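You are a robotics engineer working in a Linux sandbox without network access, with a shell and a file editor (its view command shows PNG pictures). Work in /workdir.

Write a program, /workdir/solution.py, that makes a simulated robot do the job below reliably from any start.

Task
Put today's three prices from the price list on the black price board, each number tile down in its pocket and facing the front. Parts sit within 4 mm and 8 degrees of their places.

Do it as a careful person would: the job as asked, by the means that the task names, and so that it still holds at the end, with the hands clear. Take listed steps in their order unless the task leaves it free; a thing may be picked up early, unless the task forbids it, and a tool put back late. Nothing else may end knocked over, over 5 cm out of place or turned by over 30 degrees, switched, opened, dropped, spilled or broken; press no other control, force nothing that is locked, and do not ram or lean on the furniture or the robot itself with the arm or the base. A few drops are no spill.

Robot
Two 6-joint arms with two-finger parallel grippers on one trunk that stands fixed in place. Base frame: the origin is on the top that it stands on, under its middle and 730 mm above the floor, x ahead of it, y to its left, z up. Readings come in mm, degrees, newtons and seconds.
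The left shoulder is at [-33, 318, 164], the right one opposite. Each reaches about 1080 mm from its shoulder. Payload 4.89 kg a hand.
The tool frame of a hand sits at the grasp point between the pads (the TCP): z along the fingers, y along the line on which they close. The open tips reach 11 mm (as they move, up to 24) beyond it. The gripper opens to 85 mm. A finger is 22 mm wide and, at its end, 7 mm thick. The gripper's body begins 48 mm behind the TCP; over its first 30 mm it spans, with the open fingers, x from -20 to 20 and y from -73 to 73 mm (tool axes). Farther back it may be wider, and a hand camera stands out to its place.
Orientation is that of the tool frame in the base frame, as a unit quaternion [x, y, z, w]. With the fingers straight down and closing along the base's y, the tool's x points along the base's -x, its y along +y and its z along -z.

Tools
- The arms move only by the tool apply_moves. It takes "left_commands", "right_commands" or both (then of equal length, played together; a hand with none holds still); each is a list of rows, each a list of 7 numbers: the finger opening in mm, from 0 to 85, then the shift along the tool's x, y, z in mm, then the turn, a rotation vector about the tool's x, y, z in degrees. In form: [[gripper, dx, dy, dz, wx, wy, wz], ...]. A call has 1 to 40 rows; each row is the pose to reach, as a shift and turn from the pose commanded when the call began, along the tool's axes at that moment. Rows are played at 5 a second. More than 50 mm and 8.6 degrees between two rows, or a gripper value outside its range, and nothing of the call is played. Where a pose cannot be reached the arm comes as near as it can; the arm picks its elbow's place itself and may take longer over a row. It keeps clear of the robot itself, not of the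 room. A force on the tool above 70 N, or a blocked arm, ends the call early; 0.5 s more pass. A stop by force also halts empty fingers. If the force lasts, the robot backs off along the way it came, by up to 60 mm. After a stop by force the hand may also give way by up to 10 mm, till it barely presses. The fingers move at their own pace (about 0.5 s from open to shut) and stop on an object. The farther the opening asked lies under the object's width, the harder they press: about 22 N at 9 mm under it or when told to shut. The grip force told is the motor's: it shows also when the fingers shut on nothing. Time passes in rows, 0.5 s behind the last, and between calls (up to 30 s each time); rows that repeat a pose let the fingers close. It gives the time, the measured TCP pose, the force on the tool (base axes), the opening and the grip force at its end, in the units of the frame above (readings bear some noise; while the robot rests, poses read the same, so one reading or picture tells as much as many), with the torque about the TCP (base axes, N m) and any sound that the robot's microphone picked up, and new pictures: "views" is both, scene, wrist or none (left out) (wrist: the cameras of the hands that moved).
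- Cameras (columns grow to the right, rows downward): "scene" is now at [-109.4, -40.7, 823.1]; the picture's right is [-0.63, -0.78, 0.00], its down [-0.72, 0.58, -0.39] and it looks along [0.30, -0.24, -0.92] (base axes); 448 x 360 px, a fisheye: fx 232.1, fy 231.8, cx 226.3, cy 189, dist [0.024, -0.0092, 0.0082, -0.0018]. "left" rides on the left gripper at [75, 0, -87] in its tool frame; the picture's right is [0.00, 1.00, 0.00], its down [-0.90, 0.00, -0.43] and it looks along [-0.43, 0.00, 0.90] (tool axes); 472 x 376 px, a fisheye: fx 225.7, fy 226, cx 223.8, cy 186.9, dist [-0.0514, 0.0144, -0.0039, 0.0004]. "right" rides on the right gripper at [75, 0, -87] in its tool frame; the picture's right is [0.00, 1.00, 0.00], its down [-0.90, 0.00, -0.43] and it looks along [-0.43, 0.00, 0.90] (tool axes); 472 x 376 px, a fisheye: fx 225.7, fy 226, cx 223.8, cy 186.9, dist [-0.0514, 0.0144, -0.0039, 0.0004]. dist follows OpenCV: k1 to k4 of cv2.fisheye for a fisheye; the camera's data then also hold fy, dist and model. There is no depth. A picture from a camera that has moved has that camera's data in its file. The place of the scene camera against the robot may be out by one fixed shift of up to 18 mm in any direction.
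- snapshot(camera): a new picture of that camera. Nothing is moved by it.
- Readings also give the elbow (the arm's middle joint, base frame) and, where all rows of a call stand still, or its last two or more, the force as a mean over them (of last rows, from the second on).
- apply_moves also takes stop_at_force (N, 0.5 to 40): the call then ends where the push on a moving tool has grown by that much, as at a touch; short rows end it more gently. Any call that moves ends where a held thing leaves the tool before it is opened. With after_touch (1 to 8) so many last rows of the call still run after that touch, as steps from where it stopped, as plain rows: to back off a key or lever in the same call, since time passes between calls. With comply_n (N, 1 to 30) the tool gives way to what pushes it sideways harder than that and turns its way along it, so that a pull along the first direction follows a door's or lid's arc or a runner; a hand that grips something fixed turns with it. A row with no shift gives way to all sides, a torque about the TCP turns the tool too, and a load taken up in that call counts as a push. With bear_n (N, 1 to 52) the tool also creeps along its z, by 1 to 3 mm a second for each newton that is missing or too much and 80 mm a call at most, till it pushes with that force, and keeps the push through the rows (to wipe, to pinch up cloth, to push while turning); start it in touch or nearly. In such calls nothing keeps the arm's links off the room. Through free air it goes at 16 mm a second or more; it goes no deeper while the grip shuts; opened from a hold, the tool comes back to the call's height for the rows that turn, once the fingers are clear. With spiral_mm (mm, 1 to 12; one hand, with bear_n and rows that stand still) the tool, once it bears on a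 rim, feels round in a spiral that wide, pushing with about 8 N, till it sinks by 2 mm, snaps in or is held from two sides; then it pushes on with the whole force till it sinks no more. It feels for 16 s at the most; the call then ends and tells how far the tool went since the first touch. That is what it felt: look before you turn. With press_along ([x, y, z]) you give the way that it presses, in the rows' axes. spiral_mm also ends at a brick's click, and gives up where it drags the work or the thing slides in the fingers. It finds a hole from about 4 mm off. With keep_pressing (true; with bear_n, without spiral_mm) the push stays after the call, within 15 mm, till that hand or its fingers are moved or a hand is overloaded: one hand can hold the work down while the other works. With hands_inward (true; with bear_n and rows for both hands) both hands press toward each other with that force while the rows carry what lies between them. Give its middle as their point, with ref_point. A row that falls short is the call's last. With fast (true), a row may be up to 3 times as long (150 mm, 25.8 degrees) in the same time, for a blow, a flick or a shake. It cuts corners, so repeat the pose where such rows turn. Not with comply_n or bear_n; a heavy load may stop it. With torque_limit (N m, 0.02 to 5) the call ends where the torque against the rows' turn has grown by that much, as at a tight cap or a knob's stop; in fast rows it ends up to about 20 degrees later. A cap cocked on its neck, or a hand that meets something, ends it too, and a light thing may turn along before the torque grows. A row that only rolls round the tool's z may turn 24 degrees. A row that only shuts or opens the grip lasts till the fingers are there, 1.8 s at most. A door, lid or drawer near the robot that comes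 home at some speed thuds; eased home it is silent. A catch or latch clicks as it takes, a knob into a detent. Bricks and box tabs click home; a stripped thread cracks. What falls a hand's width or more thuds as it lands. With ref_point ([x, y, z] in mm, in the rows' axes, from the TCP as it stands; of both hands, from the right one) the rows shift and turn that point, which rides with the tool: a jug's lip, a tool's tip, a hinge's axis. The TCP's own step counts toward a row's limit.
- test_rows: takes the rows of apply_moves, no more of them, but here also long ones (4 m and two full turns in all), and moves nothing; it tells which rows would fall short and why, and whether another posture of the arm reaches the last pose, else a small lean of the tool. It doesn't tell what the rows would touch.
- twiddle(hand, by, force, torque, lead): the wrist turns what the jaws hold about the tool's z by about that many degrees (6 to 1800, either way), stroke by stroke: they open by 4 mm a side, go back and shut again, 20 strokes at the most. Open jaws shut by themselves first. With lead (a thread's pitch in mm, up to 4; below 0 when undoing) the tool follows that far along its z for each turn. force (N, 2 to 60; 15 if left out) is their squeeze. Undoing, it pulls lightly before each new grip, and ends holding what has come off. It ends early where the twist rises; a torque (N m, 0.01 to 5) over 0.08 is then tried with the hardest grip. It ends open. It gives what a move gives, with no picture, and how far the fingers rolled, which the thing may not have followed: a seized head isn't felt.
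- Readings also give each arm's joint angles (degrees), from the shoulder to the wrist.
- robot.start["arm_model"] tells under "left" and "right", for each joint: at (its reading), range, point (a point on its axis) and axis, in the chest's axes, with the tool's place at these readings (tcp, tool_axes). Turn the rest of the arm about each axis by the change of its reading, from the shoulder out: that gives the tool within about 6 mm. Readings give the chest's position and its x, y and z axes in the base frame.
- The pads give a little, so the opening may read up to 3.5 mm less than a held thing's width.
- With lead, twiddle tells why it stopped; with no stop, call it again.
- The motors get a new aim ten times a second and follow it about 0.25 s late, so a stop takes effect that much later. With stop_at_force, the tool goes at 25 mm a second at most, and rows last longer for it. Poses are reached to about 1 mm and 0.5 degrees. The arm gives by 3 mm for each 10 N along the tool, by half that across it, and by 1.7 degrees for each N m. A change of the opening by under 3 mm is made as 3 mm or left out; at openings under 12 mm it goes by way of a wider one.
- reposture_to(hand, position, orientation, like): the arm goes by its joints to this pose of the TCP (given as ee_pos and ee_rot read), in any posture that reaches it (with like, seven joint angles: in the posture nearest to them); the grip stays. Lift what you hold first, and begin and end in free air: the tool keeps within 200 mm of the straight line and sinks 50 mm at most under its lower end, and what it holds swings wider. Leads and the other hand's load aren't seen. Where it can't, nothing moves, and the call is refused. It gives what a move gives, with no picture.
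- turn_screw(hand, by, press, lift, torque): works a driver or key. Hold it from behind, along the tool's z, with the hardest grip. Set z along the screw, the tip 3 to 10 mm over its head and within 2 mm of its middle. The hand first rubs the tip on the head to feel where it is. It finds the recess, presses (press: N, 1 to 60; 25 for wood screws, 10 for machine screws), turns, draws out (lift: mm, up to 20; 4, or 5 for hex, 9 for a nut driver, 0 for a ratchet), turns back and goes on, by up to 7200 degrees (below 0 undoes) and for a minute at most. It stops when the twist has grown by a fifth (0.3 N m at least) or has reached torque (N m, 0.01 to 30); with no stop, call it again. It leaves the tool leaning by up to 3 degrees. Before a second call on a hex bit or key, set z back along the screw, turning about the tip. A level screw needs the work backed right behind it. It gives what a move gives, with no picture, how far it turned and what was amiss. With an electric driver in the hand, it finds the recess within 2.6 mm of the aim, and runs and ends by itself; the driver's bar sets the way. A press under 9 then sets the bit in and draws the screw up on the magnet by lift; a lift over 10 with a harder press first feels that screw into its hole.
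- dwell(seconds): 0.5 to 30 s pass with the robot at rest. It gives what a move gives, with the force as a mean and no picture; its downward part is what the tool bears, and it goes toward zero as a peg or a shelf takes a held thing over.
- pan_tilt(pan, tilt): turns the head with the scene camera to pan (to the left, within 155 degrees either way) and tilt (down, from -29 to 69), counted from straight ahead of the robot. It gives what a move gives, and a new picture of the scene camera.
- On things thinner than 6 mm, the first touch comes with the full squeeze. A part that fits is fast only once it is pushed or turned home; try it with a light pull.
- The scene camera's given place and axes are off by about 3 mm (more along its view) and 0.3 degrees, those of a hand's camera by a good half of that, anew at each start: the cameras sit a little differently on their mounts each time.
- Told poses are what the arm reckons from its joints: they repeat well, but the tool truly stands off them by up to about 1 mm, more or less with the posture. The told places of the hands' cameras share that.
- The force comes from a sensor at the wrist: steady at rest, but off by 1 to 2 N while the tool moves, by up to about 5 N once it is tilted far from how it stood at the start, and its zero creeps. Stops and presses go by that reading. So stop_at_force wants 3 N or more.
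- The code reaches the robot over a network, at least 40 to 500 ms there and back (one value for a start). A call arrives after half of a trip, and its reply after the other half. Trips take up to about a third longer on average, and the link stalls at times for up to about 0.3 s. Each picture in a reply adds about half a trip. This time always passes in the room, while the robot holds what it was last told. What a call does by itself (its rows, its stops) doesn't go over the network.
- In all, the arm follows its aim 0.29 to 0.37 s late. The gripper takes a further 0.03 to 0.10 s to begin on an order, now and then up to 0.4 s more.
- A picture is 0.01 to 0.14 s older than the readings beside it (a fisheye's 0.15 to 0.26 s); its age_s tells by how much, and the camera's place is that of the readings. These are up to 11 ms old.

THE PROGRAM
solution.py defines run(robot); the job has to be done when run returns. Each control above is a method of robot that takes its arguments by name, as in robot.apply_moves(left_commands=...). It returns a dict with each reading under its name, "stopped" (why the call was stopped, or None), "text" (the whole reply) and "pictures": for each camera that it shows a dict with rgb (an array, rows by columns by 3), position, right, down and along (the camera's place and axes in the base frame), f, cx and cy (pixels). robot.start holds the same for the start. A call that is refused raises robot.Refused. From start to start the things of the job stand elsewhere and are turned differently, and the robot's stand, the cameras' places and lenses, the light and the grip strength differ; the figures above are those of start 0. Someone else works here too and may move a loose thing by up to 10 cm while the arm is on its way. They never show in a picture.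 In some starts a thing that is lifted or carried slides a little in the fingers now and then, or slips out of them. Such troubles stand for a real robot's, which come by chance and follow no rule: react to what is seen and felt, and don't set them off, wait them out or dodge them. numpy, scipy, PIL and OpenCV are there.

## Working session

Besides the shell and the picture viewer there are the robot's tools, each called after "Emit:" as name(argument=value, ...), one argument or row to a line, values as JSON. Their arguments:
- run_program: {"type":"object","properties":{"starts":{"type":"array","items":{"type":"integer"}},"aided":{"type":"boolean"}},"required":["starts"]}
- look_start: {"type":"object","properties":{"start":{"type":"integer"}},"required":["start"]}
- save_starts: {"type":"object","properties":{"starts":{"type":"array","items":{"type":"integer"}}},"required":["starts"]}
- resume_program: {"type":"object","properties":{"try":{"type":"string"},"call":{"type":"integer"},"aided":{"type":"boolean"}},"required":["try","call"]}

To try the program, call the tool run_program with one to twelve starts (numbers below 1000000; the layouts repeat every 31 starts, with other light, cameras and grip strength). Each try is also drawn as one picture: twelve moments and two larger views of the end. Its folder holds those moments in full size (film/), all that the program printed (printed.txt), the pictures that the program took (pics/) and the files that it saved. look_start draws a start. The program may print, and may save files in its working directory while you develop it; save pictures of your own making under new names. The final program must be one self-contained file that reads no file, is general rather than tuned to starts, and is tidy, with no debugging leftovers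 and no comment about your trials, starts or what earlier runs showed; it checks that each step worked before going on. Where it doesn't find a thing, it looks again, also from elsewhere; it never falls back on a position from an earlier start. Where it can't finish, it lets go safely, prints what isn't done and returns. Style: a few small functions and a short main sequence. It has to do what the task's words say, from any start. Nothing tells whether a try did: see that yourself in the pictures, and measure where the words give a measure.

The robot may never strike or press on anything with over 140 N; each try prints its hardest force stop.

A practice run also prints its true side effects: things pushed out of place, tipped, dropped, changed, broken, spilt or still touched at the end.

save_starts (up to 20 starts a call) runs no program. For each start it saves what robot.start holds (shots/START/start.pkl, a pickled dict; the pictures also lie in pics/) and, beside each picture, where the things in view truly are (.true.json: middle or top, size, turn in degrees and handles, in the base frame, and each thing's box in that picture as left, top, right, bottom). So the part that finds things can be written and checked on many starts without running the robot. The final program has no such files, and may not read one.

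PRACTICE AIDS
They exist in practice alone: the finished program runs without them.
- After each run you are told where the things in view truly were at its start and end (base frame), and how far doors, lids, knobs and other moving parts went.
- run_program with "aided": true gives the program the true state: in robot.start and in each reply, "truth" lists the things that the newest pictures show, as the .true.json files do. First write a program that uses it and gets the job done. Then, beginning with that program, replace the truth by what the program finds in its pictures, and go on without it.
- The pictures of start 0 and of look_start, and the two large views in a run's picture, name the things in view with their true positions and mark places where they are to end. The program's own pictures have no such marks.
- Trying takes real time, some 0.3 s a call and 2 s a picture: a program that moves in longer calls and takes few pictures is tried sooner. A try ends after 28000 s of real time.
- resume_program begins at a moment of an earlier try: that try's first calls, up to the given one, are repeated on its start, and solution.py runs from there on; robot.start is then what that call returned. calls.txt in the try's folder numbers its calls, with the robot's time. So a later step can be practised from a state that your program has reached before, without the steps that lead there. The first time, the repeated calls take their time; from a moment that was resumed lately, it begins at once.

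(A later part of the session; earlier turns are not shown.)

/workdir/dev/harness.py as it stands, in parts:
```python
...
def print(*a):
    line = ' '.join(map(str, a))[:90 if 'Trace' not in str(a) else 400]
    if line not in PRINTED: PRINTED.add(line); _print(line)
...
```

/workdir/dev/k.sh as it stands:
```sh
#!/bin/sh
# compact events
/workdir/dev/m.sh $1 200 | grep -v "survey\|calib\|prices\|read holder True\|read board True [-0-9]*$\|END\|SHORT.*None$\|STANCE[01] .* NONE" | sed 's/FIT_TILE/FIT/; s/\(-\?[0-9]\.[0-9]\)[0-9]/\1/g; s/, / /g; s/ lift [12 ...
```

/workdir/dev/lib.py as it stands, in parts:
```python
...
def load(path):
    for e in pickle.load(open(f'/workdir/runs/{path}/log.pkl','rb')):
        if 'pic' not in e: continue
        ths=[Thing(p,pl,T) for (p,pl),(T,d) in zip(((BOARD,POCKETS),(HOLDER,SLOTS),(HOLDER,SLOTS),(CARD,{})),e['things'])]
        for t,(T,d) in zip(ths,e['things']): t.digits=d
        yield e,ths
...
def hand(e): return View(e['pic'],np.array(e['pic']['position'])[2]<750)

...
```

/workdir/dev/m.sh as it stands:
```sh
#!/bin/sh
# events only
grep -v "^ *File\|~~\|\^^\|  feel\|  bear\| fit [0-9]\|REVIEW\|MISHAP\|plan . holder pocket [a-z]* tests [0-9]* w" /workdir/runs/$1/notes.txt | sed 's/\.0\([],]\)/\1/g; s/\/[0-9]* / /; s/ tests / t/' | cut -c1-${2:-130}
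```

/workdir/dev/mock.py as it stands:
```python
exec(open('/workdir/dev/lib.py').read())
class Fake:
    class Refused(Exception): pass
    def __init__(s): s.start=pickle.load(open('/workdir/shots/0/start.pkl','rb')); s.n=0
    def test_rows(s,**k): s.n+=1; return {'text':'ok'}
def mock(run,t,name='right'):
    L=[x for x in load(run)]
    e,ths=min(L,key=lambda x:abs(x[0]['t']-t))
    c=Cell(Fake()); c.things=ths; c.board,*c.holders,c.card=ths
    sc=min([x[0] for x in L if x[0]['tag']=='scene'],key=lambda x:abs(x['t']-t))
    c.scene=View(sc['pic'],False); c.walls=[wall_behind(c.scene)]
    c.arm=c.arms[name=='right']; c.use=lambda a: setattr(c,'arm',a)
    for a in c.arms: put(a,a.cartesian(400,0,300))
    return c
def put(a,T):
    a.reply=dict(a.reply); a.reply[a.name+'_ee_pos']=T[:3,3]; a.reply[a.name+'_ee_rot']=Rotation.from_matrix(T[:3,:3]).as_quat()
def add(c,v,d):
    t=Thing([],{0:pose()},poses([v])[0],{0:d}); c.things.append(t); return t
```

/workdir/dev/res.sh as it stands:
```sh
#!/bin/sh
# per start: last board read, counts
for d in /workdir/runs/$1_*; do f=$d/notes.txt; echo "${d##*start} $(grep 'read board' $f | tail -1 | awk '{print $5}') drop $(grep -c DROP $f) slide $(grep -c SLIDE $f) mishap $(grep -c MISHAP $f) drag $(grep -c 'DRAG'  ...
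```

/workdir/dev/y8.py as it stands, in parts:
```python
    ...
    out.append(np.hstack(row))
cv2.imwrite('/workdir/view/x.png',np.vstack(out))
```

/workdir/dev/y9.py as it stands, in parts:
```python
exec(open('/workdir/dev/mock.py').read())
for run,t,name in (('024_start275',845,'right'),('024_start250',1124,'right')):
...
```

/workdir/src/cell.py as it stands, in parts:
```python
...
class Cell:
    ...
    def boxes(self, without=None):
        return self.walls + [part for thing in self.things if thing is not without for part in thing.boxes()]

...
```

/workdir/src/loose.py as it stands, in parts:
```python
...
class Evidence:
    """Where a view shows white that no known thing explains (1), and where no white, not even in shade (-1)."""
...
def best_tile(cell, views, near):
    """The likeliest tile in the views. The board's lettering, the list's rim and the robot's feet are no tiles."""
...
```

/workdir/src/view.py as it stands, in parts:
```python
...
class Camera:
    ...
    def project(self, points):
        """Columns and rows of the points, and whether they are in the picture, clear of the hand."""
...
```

Emit:
run_program(
  starts=[334,339,283,284,285,286,287,288,289,290,306,312],
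  aided=true,
)

```text
start 334: the program ran to its end; ended at 1605 s after 933 calls; force stops 0; side effects: none; picture: runs/030_start334/film.png
truly, at the start (base frame, mm): number two tile middle [254.0, 17.0, 32.0], turned -62.0 degrees; number four tile middle [205.0, -8.0, 32.0], turned -62.0 degrees; number five tile middle [358.0, -523.0, 32.0], turned -88.0 degrees; number zero tile middle [282.0, 82.0, 32.0], turned -62.0 degrees; number one tile middle [233.0, 57.0, 32.0], turned -62.0 degrees; number nine tile middle [248.0, -527.0, 32.0], turned -88.0 degrees; number zero tile middle [303.0, 42.0, 32.0], turned -62.0 degrees; number zero tile middle [324.0, 2.0, 32.0], turned -62.0 degrees; number eight tile middle [307.0, -615.0, 32.0], turned -88.0 degrees; number seven tile middle [305.0, -570.0, 32.0], turned -88.0 degrees; number five tile middle [360.0, -568.0, 32.0], turned -88.0 degrees; price list middle [524.0, -208.0, 133.0], turned -93.0 degrees; number three tile middle [275.0, -23.0, 32.0], turned -62.0 degrees; number six tile middle [303.0, -525.0, 32.0], turned -88.0 degrees; number six tile middle [362.0, -613.0, 32.0], turned -88.0 degrees; tile holder middle [254.0, 17.0, 9.0], turned -62.0 degrees
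truly, at the end (base frame, mm): number two tile middle [287.0, -278.0, 105.0], turned -90.0 degrees; number four tile middle [287.0, -318.0, 105.0], turned -90.0 degrees; number five tile middle [287.0, -358.0, 105.0], turned -91.0 degrees; number zero tile middle [287.0, -398.0, 105.0], turned -90.0 degrees; number one tile middle [237.0, -278.0, 69.0], turned -90.0 degrees; number nine tile middle [237.0, -318.0, 69.0], turned -90.0 degrees; number zero tile middle [237.0, -359.0, 69.0], turned -90.0 degrees; number zero tile middle [237.0, -398.0, 69.0], turned -91.0 degrees; number eight tile middle [187.0, -318.0, 33.0], turned -90.0 degrees; number seven tile middle [187.0, -358.0, 33.0], turned -90.0 degrees; number five tile middle [187.0, -398.0, 33.0], turned -90.0 degrees; mill rotor middle [370.0, 485.0, 66.0], turned -90.0 degrees
end 1605 2039

start 339: the program ran to its end; ended at 2630 s after 2868 calls; force stops 0; side effects: none; picture: runs/030_start339/film.png
truly, at the start (base frame, mm): number two tile middle [190.0, 45.0, 32.0], turned -117.0 degrees; number four tile middle [141.0, 70.0, 32.0], turned -117.0 degrees; number five tile middle [280.0, -459.0, 32.0], turned -87.0 degrees; number zero tile middle [259.0, 61.0, 32.0], turned -117.0 degrees; number one tile middle [210.0, 86.0, 32.0], turned -117.0 degrees; number nine tile middle [170.0, -464.0, 32.0], turned -87.0 degrees; number zero tile middle [239.0, 21.0, 32.0], turned -117.0 degrees; number zero tile middle [219.0, -20.0, 32.0], turned -117.0 degrees; number eight tile middle [230.0, -552.0, 32.0], turned -87.0 degrees; number seven tile middle [227.0, -507.0, 32.0], turned -87.0 degrees; number five tile middle [282.0, -504.0, 32.0], turned -87.0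 degrees; price list middle [510.0, -152.0, 133.0], turned -94.0 degrees; number three tile middle [170.0, 5.0, 32.0], turned -117.0 degrees; tile holder middle [190.0, 45.0, 9.0], turned -117.0 degrees; number three tile middle [161.0, 110.0, 32.0], turned -117.0 degrees
truly, at the end (base frame, mm): number two tile middle [337.0, -228.0, 105.0], turned -90.0 degrees; number four tile middle [337.0, -268.0, 105.0], turned -90.0 degrees; number five tile middle [337.0, -308.0, 105.0], turned -90.0 degrees; number zero tile middle [337.0, -348.0, 105.0], turned -90.0 degrees; number one tile middle [287.0, -228.0, 69.0], turned -90.0 degrees; number nine tile middle [287.0, -268.0, 69.0], turned -91.0 degrees; number zero tile middle [287.0, -308.0, 69.0], turned -90.0 degrees; number zero tile middle [287.0, -348.0, 69.0], turned -90.0 degrees; number eight tile middle [237.0, -268.0, 33.0], turned -90.0 degrees; number seven tile middle [237.0, -308.0, 33.0], turned -90.0 degrees; number five tile middle [237.0, -348.0, 33.0], turned -90.0 degrees; mill rotor middle [420.0, 535.0, 66.0], turned -90.0 degrees
Setback: there is no tile with a 9
end 2630 3816

start 283: the program ran to its end; ended at 1585 s after 1271 calls; force stops 0; side effects: none; picture: runs/030_start283/film.png
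truly, at the start (base frame, mm): number two tile middle [270.0, 135.0, 32.0], turned -72.0 degrees; number four tile middle [218.0, 118.0, 32.0], turned -72.0 degrees; number five tile middle [303.0, -314.0, 32.0], turned -83.0 degrees; number zero tile middle [308.0, 195.0, 32.0], turned -72.0 degrees; number one tile middle [256.0, 178.0, 32.0], turned -72.0 degrees; number nine tile middle [194.0, -327.0, 32.0], turned -83.0 degrees; number zero tile middle [322.0, 152.0, 32.0], turned -72.0 degrees; number zero tile middle [336.0, 110.0, 32.0], turned -72.0 degrees; number eight tile middle [259.0, -410.0, 32.0], turned -83.0 degrees; number seven tile middle [254.0, -365.0, 32.0], turned -83.0 degrees; number five tile middle [308.0, -359.0, 32.0], turned -83.0 degrees; price list middle [464.0, -193.0, 133.0], turned -88.0 degrees; number six tile middle [314.0, -403.0, 32.0], turned -83.0 degrees; number three tile middle [284.0, 93.0, 32.0], turned -72.0 degrees; number six tile middle [248.0, -320.0, 32.0], turned -83.0 degrees; tile holder middle [254.0, -365.0, 9.0], turned -83.0 degrees
truly, at the end (base frame, mm): number two tile middle [237.0, -128.0, 105.0], turned -89.0 degrees; number four tile middle [237.0, -168.0, 105.0], turned -90.0 degrees; number five tile middle [237.0, -208.0, 105.0], turned -90.0 degrees; number zero tile middle [237.0, -248.0, 105.0], turned -89.0 degrees; number one tile middle [187.0, -128.0, 69.0], turned -90.0 degrees; number nine tile middle [187.0, -168.0, 69.0], turned -91.0 degrees; number zero tile middle [187.0, -208.0, 69.0], turned -90.0 degrees; number zero tile middle [187.0, -248.0, 69.0], turned -90.0 degrees; number eight tile middle [137.0, -168.0, 33.0], turned -90.0 degrees; number seven tile middle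 [137.0, -208.0, 33.0], turned -90.0 degrees; number five tile middle [137.0, -248.0, 33.0], turned -90.0 degrees
end 1585 2125

start 284: the program ran to its end; ended at 1166 s after 722 calls; force stops 1, the hardest at 70 N; side effects: none; picture: runs/030_start284/film.png
truly, at the start (base frame, mm): number two tile middle [339.0, 76.0, 32.0], turned -82.0 degrees; number four tile middle [285.0, 68.0, 32.0], turned -82.0 degrees; number five tile middle [369.0, -437.0, 32.0], turned -81.0 degrees; number zero tile middle [387.0, 128.0, 32.0], turned -82.0 degrees; number one tile middle [333.0, 120.0, 32.0], turned -82.0 degrees; number nine tile middle [261.0, -454.0, 32.0], turned -81.0 degrees; number zero tile middle [394.0, 84.0, 32.0], turned -82.0 degrees; number zero tile middle [400.0, 39.0, 32.0], turned -82.0 degrees; number eight tile middle [329.0, -534.0, 32.0], turned -81.0 degrees; number seven tile middle [322.0, -490.0, 32.0], turned -81.0 degrees; number five tile middle [376.0, -481.0, 32.0], turned -81.0 degrees; price list middle [553.0, -139.0, 133.0], turned -95.0 degrees; number six tile middle [383.0, -526.0, 32.0], turned -81.0 degrees; number six tile middle [315.0, -446.0, 32.0], turned -81.0 degrees; tile holder middle [322.0, -490.0, 9.0], turned -81.0 degrees; number three tile middle [346.0, 31.0, 32.0], turned -82.0 degrees
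truly, at the end (base frame, mm): number two tile middle [337.0, -229.0, 105.0], turned -90.0 degrees; number four tile middle [337.0, -269.0, 105.0], turned -90.0 degrees; number five tile middle [337.0, -308.0, 105.0], turned -90.0 degrees; number zero tile middle [337.0, -349.0, 105.0], turned -90.0 degrees; number one tile middle [286.0, -229.0, 69.0], turned -90.0 degrees; number nine tile middle [287.0, -268.0, 69.0], turned -90.0 degrees; number zero tile middle [287.0, -308.0, 69.0], turned -91.0 degrees; number zero tile middle [287.0, -348.0, 69.0], turned -91.0 degrees; number eight tile middle [237.0, -268.0, 33.0], turned -90.0 degrees; number seven tile middle [237.0, -308.0, 33.0], turned -90.0 degrees; number five tile middle [237.0, -348.0, 33.0], turned -90.0 degrees; mill rotor middle [420.0, 535.0, 66.0], turned -90.0 degrees
end 1166 1541

start 285: the program ran to its end; ended at 1231 s after 894 calls; force stops 0; side effects: none; picture: runs/030_start285/film.png
truly, at the start (base frame, mm): number two tile middle [286.0, 67.0, 32.0], turned -53.0 degrees; number four tile middle [242.0, 34.0, 32.0], turned -53.0 degrees; number five tile middle [327.0, -410.0, 32.0], turned -88.0 degrees; number zero tile middle [302.0, 136.0, 32.0], turned -53.0 degrees; number one tile middle [258.0, 103.0, 32.0], turned -53.0 degrees; number nine tile middle [217.0, -414.0, 32.0], turned -88.0 degrees; number zero tile middle [329.0, 100.0, 32.0], turned -53.0 degrees; number zero tile middle [357.0, 64.0, 32.0], turned -53.0 degrees; number eight tile middle [275.0, -502.0, 32.0], turned -88.0 degrees; number seven tile middle [273.0, -457.0, 32.0], turned -88.0 degrees; number five tile middle [328.0, -455.0, 32.0], turned -88.0 degrees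; number three tile middle [313.0, 31.0, 32.0], turned -53.0 degrees; price list middle [564.0, -182.0, 133.0], turned -84.0 degrees; number six tile middle [330.0, -500.0, 32.0], turned -88.0 degrees; number six tile middle [272.0, -412.0, 32.0], turned -88.0 degrees; tile holder middle [286.0, 67.0, 9.0], turned -53.0 degrees
truly, at the end (base frame, mm): number two tile middle [337.0, -228.0, 105.0], turned -90.0 degrees; number four tile middle [337.0, -268.0, 105.0], turned -90.0 degrees; number five tile middle [337.0, -308.0, 105.0], turned -90.0 degrees; number zero tile middle [337.0, -348.0, 105.0], turned -90.0 degrees; number one tile middle [287.0, -228.0, 69.0], turned -90.0 degrees; number nine tile middle [287.0, -268.0, 69.0], turned -90.0 degrees; number zero tile middle [287.0, -308.0, 69.0], turned -90.0 degrees; number zero tile middle [287.0, -348.0, 69.0], turned -90.0 degrees; number eight tile middle [237.0, -268.0, 33.0], turned -90.0 degrees; number seven tile middle [237.0, -308.0, 33.0], turned -90.0 degrees; number five tile middle [237.0, -348.0, 33.0], turned -89.0 degrees; mill rotor middle [420.0, 535.0, 66.0], turned -90.0 degrees
end 1231 1692

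start 286: the program ran to its end; ended at 1049 s after 713 calls; force stops 0; side effects: none; picture: runs/030_start286/film.png
truly, at the start (base frame, mm): number two tile middle [372.0, 122.0, 32.0], turned -91.0 degrees; number four tile middle [317.0, 123.0, 32.0], turned -91.0 degrees; number five tile middle [350.0, -367.0, 32.0], turned -73.0 degrees; number zero tile middle [428.0, 166.0, 32.0], turned -91.0 degrees; number one tile middle [373.0, 167.0, 32.0], turned -91.0 degrees; number nine tile middle [245.0, -398.0, 32.0], turned -73.0 degrees; number zero tile middle [427.0, 121.0, 32.0], turned -91.0 degrees; number zero tile middle [427.0, 76.0, 32.0], turned -91.0 degrees; number eight tile middle [323.0, -469.0, 32.0], turned -73.0 degrees; number seven tile middle [311.0, -425.0, 32.0], turned -73.0 degrees; number five tile middle [363.0, -410.0, 32.0], turned -73.0 degrees; number six tile middle [376.0, -453.0, 32.0], turned -73.0 degrees; price list middle [578.0, -209.0, 133.0], turned -82.0 degrees; number six tile middle [298.0, -382.0, 32.0], turned -73.0 degrees; tile holder middle [311.0, -425.0, 9.0], turned -73.0 degrees; number three tile middle [372.0, 77.0, 32.0], turned -91.0 degrees
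truly, at the end (base frame, mm): number two tile middle [337.0, -129.0, 105.0], turned -90.0 degrees; number four tile middle [337.0, -168.0, 105.0], turned -90.0 degrees; number five tile middle [337.0, -208.0, 105.0], turned -90.0 degrees; number zero tile middle [337.0, -249.0, 105.0], turned -90.0 degrees; number one tile middle [287.0, -129.0, 69.0], turned -90.0 degrees; number nine tile middle [287.0, -168.0, 69.0], turned -90.0 degrees; number zero tile middle [286.0, -208.0, 69.0], turned -90.0 degrees; number zero tile middle [287.0, -248.0, 69.0], turned -90.0 degrees; number eight tile middle [237.0, -168.0, 33.0], turned -90.0 degrees; number seven tile middle [237.0, -208.0, 33.0], turned -90.0 degrees; number five tile middle [237.0, -248.0, 33.0], turned -90.0 degrees
end 1049 1439

start 287: the program ran to its end; ended at 727 s after 415 calls; force stops 0; side effects: none; picture: runs/030_start287/film.png
truly, at the start (base frame, mm): number two tile middle [195.0, 169.0, 32.0], turned -111.0 degrees; number five tile middle [333.0, -356.0, 32.0], turned -111.0 degrees; number zero tile middle [262.0, 191.0, 32.0], turned -111.0 degrees; number one tile middle [211.0, 211.0, 32.0], turned -111.0 degrees; number nine tile middle [231.0, -316.0, 32.0], turned -111.0 degrees; number zero tile middle [246.0, 149.0, 32.0], turned -111.0 degrees; number zero tile middle [230.0, 107.0, 32.0], turned -111.0 degrees; number eight tile middle [249.0, -420.0, 32.0], turned -111.0 degrees; number seven tile middle [266.0, -378.0, 32.0], turned -111.0 degrees; number five tile middle [317.0, -398.0, 32.0], turned -111.0 degrees; price list middle [485.0, -154.0, 133.0], turned -87.0 degrees; number six tile middle [301.0, -440.0, 32.0], turned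 -111.0 degrees; number six tile middle [282.0, -336.0, 32.0], turned -111.0 degrees; tile holder middle [266.0, -378.0, 9.0], turned -111.0 degrees
truly, at the end (base frame, mm): number two tile middle [337.0, -128.0, 105.0], turned -90.0 degrees; number four tile middle [337.0, -168.0, 105.0], turned -90.0 degrees; number five tile middle [337.0, -208.0, 105.0], turned -90.0 degrees; number zero tile middle [337.0, -248.0, 105.0], turned -90.0 degrees; number one tile middle [287.0, -128.0, 69.0], turned -90.0 degrees; number nine tile middle [287.0, -168.0, 69.0], turned -90.0 degrees; number zero tile middle [287.0, -208.0, 69.0], turned -90.0 degrees; number zero tile middle [287.0, -248.0, 69.0], turned -90.0 degrees; number eight tile middle [237.0, -168.0, 33.0], turned -90.0 degrees; number seven tile middle [237.0, -208.0, 33.0], turned -90.0 degrees; number five tile middle [237.0, -248.0, 33.0], turned -90.0 degrees
end 727 957

start 288: the program ran to its end; ended at 1990 s after 1214 calls; force stops 0; side effects: none; picture: runs/030_start288/film.png
truly, at the start (base frame, mm): number two tile middle [363.0, 163.0, 32.0], turned -95.0 degrees; number four tile middle [308.0, 167.0, 32.0], turned -95.0 degrees; number five tile middle [395.0, -345.0, 32.0], turned -79.0 degrees; number zero tile middle [422.0, 203.0, 32.0], turned -95.0 degrees; number one tile middle [367.0, 208.0, 32.0], turned -95.0 degrees; number nine tile middle [287.0, -366.0, 32.0], turned -79.0 degrees; number zero tile middle [418.0, 158.0, 32.0], turned -95.0 degrees; number zero tile middle [414.0, 113.0, 32.0], turned -95.0 degrees; number eight tile middle [359.0, -444.0, 32.0], turned -79.0 degrees; number seven tile middle [350.0, -400.0, 32.0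], turned -79.0 degrees; number five tile middle [404.0, -389.0, 32.0], turned -79.0 degrees; price list middle [582.0, -47.0, 133.0], turned -90.0 degrees; number three tile middle [360.0, 118.0, 32.0], turned -95.0 degrees; number six tile middle [413.0, -433.0, 32.0], turned -79.0 degrees; tile holder middle [363.0, 163.0, 9.0], turned -95.0 degrees; number three tile middle [312.0, 212.0, 32.0], turned -95.0 degrees
truly, at the end (base frame, mm): number two tile middle [337.0, -129.0, 105.0], turned -90.0 degrees; number four tile middle [337.0, -169.0, 105.0], turned -90.0 degrees; number five tile middle [337.0, -208.0, 105.0], turned -90.0 degrees; number zero tile middle [337.0, -248.0, 105.0], turned -90.0 degrees; number one tile middle [287.0, -128.0, 69.0], turned -90.0 degrees; number nine tile middle [287.0, -168.0, 69.0], turned -90.0 degrees; number zero tile middle [287.0, -208.0, 69.0], turned -90.0 degrees; number zero tile middle [287.0, -248.0, 69.0], turned -90.0 degrees; number eight tile middle [236.0, -168.0, 33.0], turned -90.0 degrees; number seven tile middle [351.0, -406.0, 36.0], turned -81.0 degrees; number five tile middle [237.0, -248.0, 33.0], turned -90.0 degrees
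Setback: a tile that got away was not found again
Setback: there is no tile with a 7
The prices are not all set: these pockets (row from the front, place from the right) are n
end 1990 2373

start 289: the program ran to its end; ended at 891 s after 691 calls; force stops 0; side effects: none; picture: runs/030_start289/film.png
truly, at the start (base frame, mm): number two tile middle [227.0, 73.0, 32.0], turned -98.0 degrees; number four tile middle [172.0, 80.0, 32.0], turned -98.0 degrees; number five tile middle [299.0, -466.0, 32.0], turned -79.0 degrees; number zero tile middle [287.0, 110.0, 32.0], turned -98.0 degrees; number one tile middle [233.0, 117.0, 32.0], turned -98.0 degrees; number nine tile middle [191.0, -486.0, 32.0], turned -79.0 degrees; number zero tile middle [281.0, 65.0, 32.0], turned -98.0 degrees; number zero tile middle [275.0, 20.0, 32.0], turned -98.0 degrees; number eight tile middle [262.0, -564.0, 32.0], turned -79.0 degrees; number seven tile middle [254.0, -520.0, 32.0], turned -79.0 degrees; number five tile middle [308.0, -510.0, 32.0], turned -79.0 degrees; number six tile middle [316.0, -554.0, 32.0], turned -79.0 degrees; number six tile middle [245.0, -476.0, 32.0], turned -79.0 degrees; price list middle [503.0, -122.0, 133.0], turned -88.0 degrees; tile holder middle [254.0, -520.0, 9.0], turned -79.0 degrees; number three tile middle [220.0, 28.0, 32.0], turned -98.0 degrees
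truly, at the end (base frame, mm): number two tile middle [337.0, -228.0, 105.0], turned -90.0 degrees; number four tile middle [337.0, -268.0, 105.0], turned -90.0 degrees; number five tile middle [337.0, -308.0, 105.0], turned -90.0 degrees; number zero tile middle [337.0, -348.0, 105.0], turned -90.0 degrees; number one tile middle [287.0, -228.0, 69.0], turned -90.0 degrees; number nine tile middle [287.0, -268.0, 69.0], turned -90.0 degrees; number zero tile middle [287.0, -308.0, 69.0], turned -90.0 degrees; number zero tile middle [287.0, -348.0, 69.0], turned -90.0 degrees; number eight tile middle [237.0, -268.0, 33.0], turned -90.0 degrees; number seven tile middle [237.0, -308.0, 33.0], turned -90.0 degrees; number five tile middle [237.0, -348.0, 33.0], turned -90.0 degrees; mill rotor middle [420.0, 535.0, 66.0], turned -90.0 degrees
end 891 1277

start 290: the program ran to its end; ended at 1216 s after 858 calls; force stops 0; side effects: none; picture: runs/030_start290/film.png
truly, at the start (base frame, mm): number two tile middle [85.0, 218.0, 32.0], turned -99.0 degrees; number four tile middle [30.0, 227.0, 32.0], turned -99.0 degrees; number five tile middle [266.0, -299.0, 32.0], turned -64.0 degrees; number zero tile middle [146.0, 254.0, 32.0], turned -99.0 degrees; number one tile middle [92.0, 263.0, 32.0], turned -99.0 degrees; number nine tile middle [167.0, -348.0, 32.0], turned -64.0 degrees; number zero tile middle [139.0, 210.0, 32.0], turned -99.0 degrees; number zero tile middle [132.0, 165.0, 32.0], turned -99.0 degrees; number eight tile middle [256.0, -404.0, 32.0], turned -64.0 degrees; number seven tile middle [236.0, -364.0, 32.0], turned -64.0 degrees; number five tile middle [286.0, -340.0, 32.0], turned -64.0 degrees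; number six tile middle [306.0, -380.0, 32.0], turned -64.0 degrees; price list middle [383.0, 2.0, 133.0], turned -79.0 degrees; number six tile middle [217.0, -323.0, 32.0], turned -64.0 degrees; tile holder middle [236.0, -364.0, 9.0], turned -64.0 degrees
truly, at the end (base frame, mm): number two tile middle [187.0, -78.0, 105.0], turned -90.0 degrees; number four tile middle [187.0, -118.0, 105.0], turned -90.0 degrees; number five tile middle [187.0, -158.0, 105.0], turned -90.0 degrees; number zero tile middle [187.0, -198.0, 105.0], turned -90.0 degrees; number one tile middle [137.0, -78.0, 69.0], turned -90.0 degrees; number nine tile middle [137.0, -118.0, 69.0], turned -90.0 degrees; number zero tile middle [137.0, -158.0, 69.0], turned -90.0 degrees; number zero tile middle [137.0, -198.0, 69.0], turned -90.0 degrees; number eight tile middle [87.0, -118.0, 33.0], turned -90.0 degrees; number seven tile middle [87.0, -158.0, 33.0], turned -90.0 degrees; number five tile middle [87.0, -198.0, 33.0], turned -90.0 degrees
end 1216 1610

start 306: the program ran to its end; ended at 2164 s after 1119 calls; force stops 0; side effects: none; picture: runs/030_start306/film.png
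truly, at the start (base frame, mm): number two tile middle [151.0, 170.0, 32.0], turned -109.0 degrees; number four tile middle [99.0, 188.0, 32.0], turned -109.0 degrees; number five tile middle [345.0, -258.0, 32.0], turned -94.0 degrees; number zero tile middle [218.0, 195.0, 32.0], turned -109.0 degrees; number one tile middle [166.0, 213.0, 32.0], turned -109.0 degrees; number nine tile middle [236.0, -250.0, 32.0], turned -94.0 degrees; number zero tile middle [203.0, 152.0, 32.0], turned -109.0 degrees; number zero tile middle [189.0, 110.0, 32.0], turned -109.0 degrees; number eight tile middle [284.0, -344.0, 32.0], turned -94.0 degrees; number seven tile middle [287.0, -299.0, 32.0], turned -94.0 degrees; number five tile middle [342.0, -303.0, 32.0], turned -94.0 degrees; price list middle [545.0, 25.0, 133.0], turned -107.0 degrees; number six tile middle [338.0, -348.0, 32.0], turned -94.0 degrees; number six tile middle [291.0, -254.0, 32.0], turned -94.0 degrees; tile holder middle [287.0, -299.0, 9.0], turned -94.0 degrees
truly, at the end (base frame, mm): number two tile middle [337.0, -28.0, 105.0], turned -90.0 degrees; number four tile middle [337.0, -68.0, 105.0], turned -90.0 degrees; number five tile middle [337.0, -108.0, 105.0], turned -90.0 degrees; number zero tile middle [337.0, -148.0, 105.0], turned -90.0 degrees; number one tile middle [287.0, -28.0, 69.0], turned -90.0 degrees; number nine tile middle [287.0, -68.0, 69.0], turned -90.0 degrees; number zero tile middle [287.0, -108.0, 69.0], turned -90.0 degrees; number zero tile middle [287.0, -148.0, 69.0], turned -90.0 degrees; number eight tile middle [237.0, -68.0, 33.0], turned -90.0 degrees; number seven tile middle [237.0, -108.0, 33.0], turned -90.0 degrees; number five tile middle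 [237.0, -148.0, 33.0], turned -90.0 degrees; number three tile middle [480.0, 330.0, 25.0], turned -45.0 degrees
end 2163 2631

start 312: the program ran to its end; ended at 1821 s after 1631 calls; force stops 0; side effects: none; picture: runs/030_start312/film.png
truly, at the start (base frame, mm): number two tile middle [269.0, 45.0, 32.0], turned -128.0 degrees; number four tile middle [225.0, 78.0, 32.0], turned -128.0 degrees; number five tile middle [382.0, -509.0, 32.0], turned -120.0 degrees; number zero tile middle [340.0, 47.0, 32.0], turned -128.0 degrees; number one tile middle [296.0, 80.0, 32.0], turned -128.0 degrees; number nine tile middle [287.0, -455.0, 32.0], turned -120.0 degrees; number zero tile middle [312.0, 11.0, 32.0], turned -128.0 degrees; number zero tile middle [285.0, -25.0, 32.0], turned -128.0 degrees; number eight tile middle [290.0, -560.0, 32.0], turned -120.0 degrees; number seven tile middle [312.0, -521.0, 32.0], turned -120.0 degrees; number five tile middle [360.0, -548.0, 32.0], turned -120.0 degrees; number three tile middle [241.0, 9.0, 32.0], turned -128.0 degrees; tile holder middle [269.0, 45.0, 9.0], turned -128.0 degrees; number three tile middle [253.0, 114.0, 32.0], turned -128.0 degrees; price list middle [593.0, -277.0, 133.0], turned -94.0 degrees
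truly, at the end (base frame, mm): number two tile middle [337.0, -228.0, 105.0], turned -90.0 degrees; number four tile middle [337.0, -268.0, 105.0], turned -90.0 degrees; number five tile middle [337.0, -308.0, 105.0], turned -90.0 degrees; number zero tile middle [337.0, -348.0, 105.0], turned -90.0 degrees; number one tile middle [287.0, -228.0, 69.0], turned -90.0 degrees; number nine tile middle [287.0, -268.0, 69.0], turned -90.0 degrees; number zero tile middle [287.0, -308.0, 69.0], turned -90.0 degrees; number zero tile middle [287.0, -348.0, 69.0], turned -90.0 degrees; number eight tile middle [237.0, -268.0, 33.0], turned -90.0 degrees; number seven tile middle [237.0, -308.0, 33.0], turned -90.0 degrees; number five tile middle [237.0, -348.0, 33.0], turned -90.0 degrees; mill rotor middle [420.0, 535.0, 66.0], turned -90.0 degrees
end 1821 2623
```

```bash
cd /workdir; dev/res.sh 030; echo; grep -n -B7 -A4 "SHORT.*stopped\|force" runs/030_start284/notes.txt | grep -v TRUE | cut -c1-230 | head -40
```

```text
283 57800910542 drop 2 slide 0 mishap 4 drag 1 off 0 setback 0 short 1 1585/186 END {'test': 727}
284 57800910542 drop 2 slide 3 mishap 3 drag 0 off 0 setback 0 short 0 1166/126 END {'test': 287}
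285 57800910542 drop 2 slide 2 mishap 2 drag 0 off 0 setback 0 short 0 1231/114 END {'test': 466}
286 57800910542 drop 2 slide 1 mishap 4 drag 0 off 0 setback 0 short 0 1049/118 END {'test': 332}
287 57800910542 drop 2 slide 2 mishap 2 drag 0 off 0 setback 0 short 0 727/66 END {'test': 148}
288 5-800910542 drop 2 slide 0 mishap 3 drag 1 off 0 setback 7 short 0 1990/215 END {'test': 595}
289 57800910542 drop 2 slide 2 mishap 2 drag 0 off 0 setback 0 short 0 891/98 END {'test': 341}
290 57800910542 drop 0 slide 2 mishap 0 drag 0 off 0 setback 0 short 0 1216/94 END {'test': 442}
306 57800910542 drop 2 slide 4 mishap 3 drag 3 off 0 setback 0 short 1 2163/199 END {'test': 512}
312 57800910542 drop 2 slide 3 mishap 3 drag 1 off 0 setback 0 short 0 1821/214 END {'test': 994}
334 57800910542 drop 2 slide 1 mishap 2 drag 0 off 0 setback 0 short 0 1605/138 END {'test': 451}
339 57800910542 drop 2 slide 1 mishap 3 drag 2 off 6 setback 4 short 0 2630/386 END {'test': 2079}
```

```bash
cd /workdir && dev/k.sh 030_start288 120 | sed 's/ TRUE.*turned/ turned/' | head -30
```

```text
206 DROP right [356 -323 195]
217 NEW_WHITE None
256 FIT 32 5 [342 -309 15] [377 -122 45] [0 1 0] 121  TRUE {('five' 351 -374 34 135 90)}
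301 FIT 37 5 [377 -122 15] [230 -133 -28] [0 0 1] 1  TRUE {('five' 351 -374 34 135 90)}
334 FIT 42 5 [230 -133 37] [238 -156 38] [0 1 0] 8  TRUE {('five' 351 -374 34 135 90)}
334 SETBACK a tile that got away was not found again
389 None holder STANCE0 right t3 w 5.0 slant 0 [195 120 25]
417 DROP right [212 122 145]
431 NEW_WHITE [225 130 3]
460 FIT 50 5 [225 130 15] [209 123 25] [0 0 1] 521  TRUE {('five' 351 -374 34 134 90) ('three' 210 123 25 -130 0)}  turn
505 None holder STANCE0 right t4 w 5.0 slant 0 [390 -570 25]
538 NEW_WHITE None
575 FIT 57 5 [348 -400 33] [346 -393 34] [0 1 0] 475  TRUE {('seven' 346 -401 32 -78 0) ('six' 334 -357 32 -78 9) ('five
690 None tile STANCE2 left t2 NONE
739 FIT 62 5 [366 -427 33] [365 -370 20] [1 0 0] 1309  TRUE {('five' 365 -371 21 12 90) ('seven' 351 -406 36 -81 22) ('s
771 FIT 67 5 [365 -370 33] [365 -371 20] [1 0 0] 1317  TRUE {('five' 365 -371 21 12 90) ('seven' 351 -406 36 -81 22) ('s
771 DRAG [346 -393 34] True
771 None holder STANCE0 right t3 w 5.0 slant 0 [405 -570 25]
834 FIT 73 5 [405 -570 15] [406 -570 25] [0 0 1] 695  TRUE {('seven' 351 -406 36 -81 22) ('six' 406 -571 25 -45 0)}  tur
844 6 tile pocket right t3 w 5.0 slant 0 [336 -356 32]
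887 SETBACK there is no tile with a 7
891 SETBACK there is no tile with a 7
928 5 tile STANCE2 right t5 w 50.0 slant 0 [405 -570 2]
981 FIT 78 5 [405 -570 15] [404 -569 2] [1 0 0] 1445  TRUE {('five' 405 -570 3 -44 90) ('seven' 351 -406 36 -81 22)}  tu
981 5 tile STANCE0 right t9 w 32.0 slant 45 [555 -630 25]
1054 FIT 83 5 [555 -630 15] [554 -630 25] [0 0 1] 574  TRUE {('seven' 351 -406 36 -81 22) ('five' 555 -630 25 -135 0)}  
1054 5 tile pocket right t3 w 5.0 slant 0 [237 -248 33]
1541 FIT 96 5 [209 123 15] [209 124 25] [0 0 1] 490  TRUE {('seven' 351 -406 36 -81 22) ('three' 210 123 25 -130 0)}  tu
1591 NEW_WHITE None
```

```bash
cd /workdir && cat runs/030_start284/printed.txt | head -5; grep -v " fit [0-9]\|TRUE\|REVIEW" runs/030_start284/notes.txt | grep -A6 "SLIDE\|DROP" | grep -v "^--" | sed 's/\/[0-9]* / /; s/stopped in row/row/' | cut -c1-110 | head -50
```

```text
end 1166 1541
219 SLIDE 7
240   feel [-0.01, -0.29, 21.02] 5.0 row 27 (r
259 FIT_TILE 26 5 [345.0, -660.0, 15.0] [345.0, -659.0, 25.0] [0.0, 0.0, 1.0] 678
277   turned [0.0, -0.0, 1.0] 9
277 plan None holder STANCE0 right tests 3 w 5.0 slant 0 area 550 lift 1 to [180.0, 135.0, 25.0]
296   feel [0.16, 0.21, -0.19] 30.0 None
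313   feel [-0.2, 0.4, 11.71] 5.0 row 31 (r
423 DROP right [372.0, -543.0, 148.0]
423 MISHAP [383.0, -559.0, 147.0]
433 NEW_WHITE [430.0, -585.0, 3.0]
462 FIT_TILE 39 5 [430.0, -585.0, 15.0] [383.0, -542.0, 43.0] [0.31, 0.0, 0.95] 329
486 FIT_TILE 44 5 [383.0, -542.0, 33.0] [383.0, -543.0, 44.0] [0.31, 0.04, 0.95] 386
500   turned [-0.31, 0.04, 0.95] 7
500 plan 7 tile STANCE0 right tests 3 w 5.0 slant 25 area 189 lift 1 to [495.0, -540.0, 25.0]
514 DROP right [479.0, -553.0, 161.0]
514 MISHAP [505.0, -550.0, 156.0]
525 NEW_WHITE [490.0, -525.0, 3.0]
553 FIT_TILE 50 5 [490.0, -525.0, 15.0] [482.0, -525.0, 2.0] [1.0, 0.0, 0.0] 1446
553   turned [-1.0, 0.0, 0.0] 7
553 plan 7 tile STANCE0 right tests 0 NONE
553 plan 7 tile STANCE1 right tests 4 w 50.0 slant 45 area 21 lift 1 to [495.0, -720.0, 16.0]
790 SLIDE 8
794 MISHAP [332.0, 122.0, 117.0]
807 NEW_WHITE None
830 FIT_TILE 67 5 [332.0, 122.0, 33.0] [333.0, 121.0, 33.0] [0.0, 0.0, 1.0] 454
841   turned [0.0, 0.0, 1.0] 1
841 plan 1 tile pocket left tests 3 w 5.0 slant 0 area 550 lift 1 to [286.0, -228.0, 69.0]
849   feel [0.56, -0.15, 0.61] 30.0 None
1121 SLIDE 7
1139   feel [0.43, 0.39, 22.31] 5.0 row 29 (r
1142   bear 4 [0.4, 0.4, -12.5] 5.0 row 5 (right hand): it sank a
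1149 read board True 57800910542
1151 read board True 57800910542
1153 read board True 57800910542
1156 read board True 57800910542
```

```bash
cd /workdir && cat > dev/y13.py <<'E'
exec(open('/workdir/dev/mock.py').read())
run,t=sys.argv[1],float(sys.argv[2]); P=np.array([list(map(float,sys.argv[3:6]))])
L=[(e,th) for e,th in load(run) if e['tag']=='ring' and abs(e['t']-t)<2]
c=mock(run,t); c.things=L[0][1]; c.board,*c.holders,c.card=c.things
top=[];bot=[]
for e,th in L:
    v=hand(e); u,w,_=v.project(P); ev=Evidence(v,c.boxes())
    cut=lambda im: cv2.resize(cv2.getRectSubPix(im,(110,110),(float(u[0]),float(w[0]))),(264,264),interpolation=cv2.INTER_CUBIC)
    top.append(cut(e['pic']['rgb'][...,::-1].copy())); bot.append(cut(cv2.cvtColor((127+127*ev.votes.clip(-1,1)).astype(np.uint8),cv2.COLOR_GRAY2BGR)))
cv2.imwrite('/workdir/view/x.png',np.vstack([np.hstack(top),np.hstack(bot)]))
old=fit_tile
def fit_tile(ev,b,boxes,m):
    r=old(ev,b,boxes,m); print(m.round(),r[0][:3,3].round(),abs(r[0][2,:3]).round(1),round(r[1])); return r
best_tile(c,[hand(e) for e,_ in L],L[0][0]['near'])
E
OMP_NUM_THREADS=1 python dev/y13.py 030_start288 256 351 -374 34
```

```text
[ 354. -381.   30.] [ 351. -372.   34.] [0. 1. 0.] 52
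[ 378. -149.   54.] [ 377. -123.   50.] [0. 1. 0.] 116
[ 374. -149.   14.] [ 377. -122.   45.] [0. 1. 0.] 121
```

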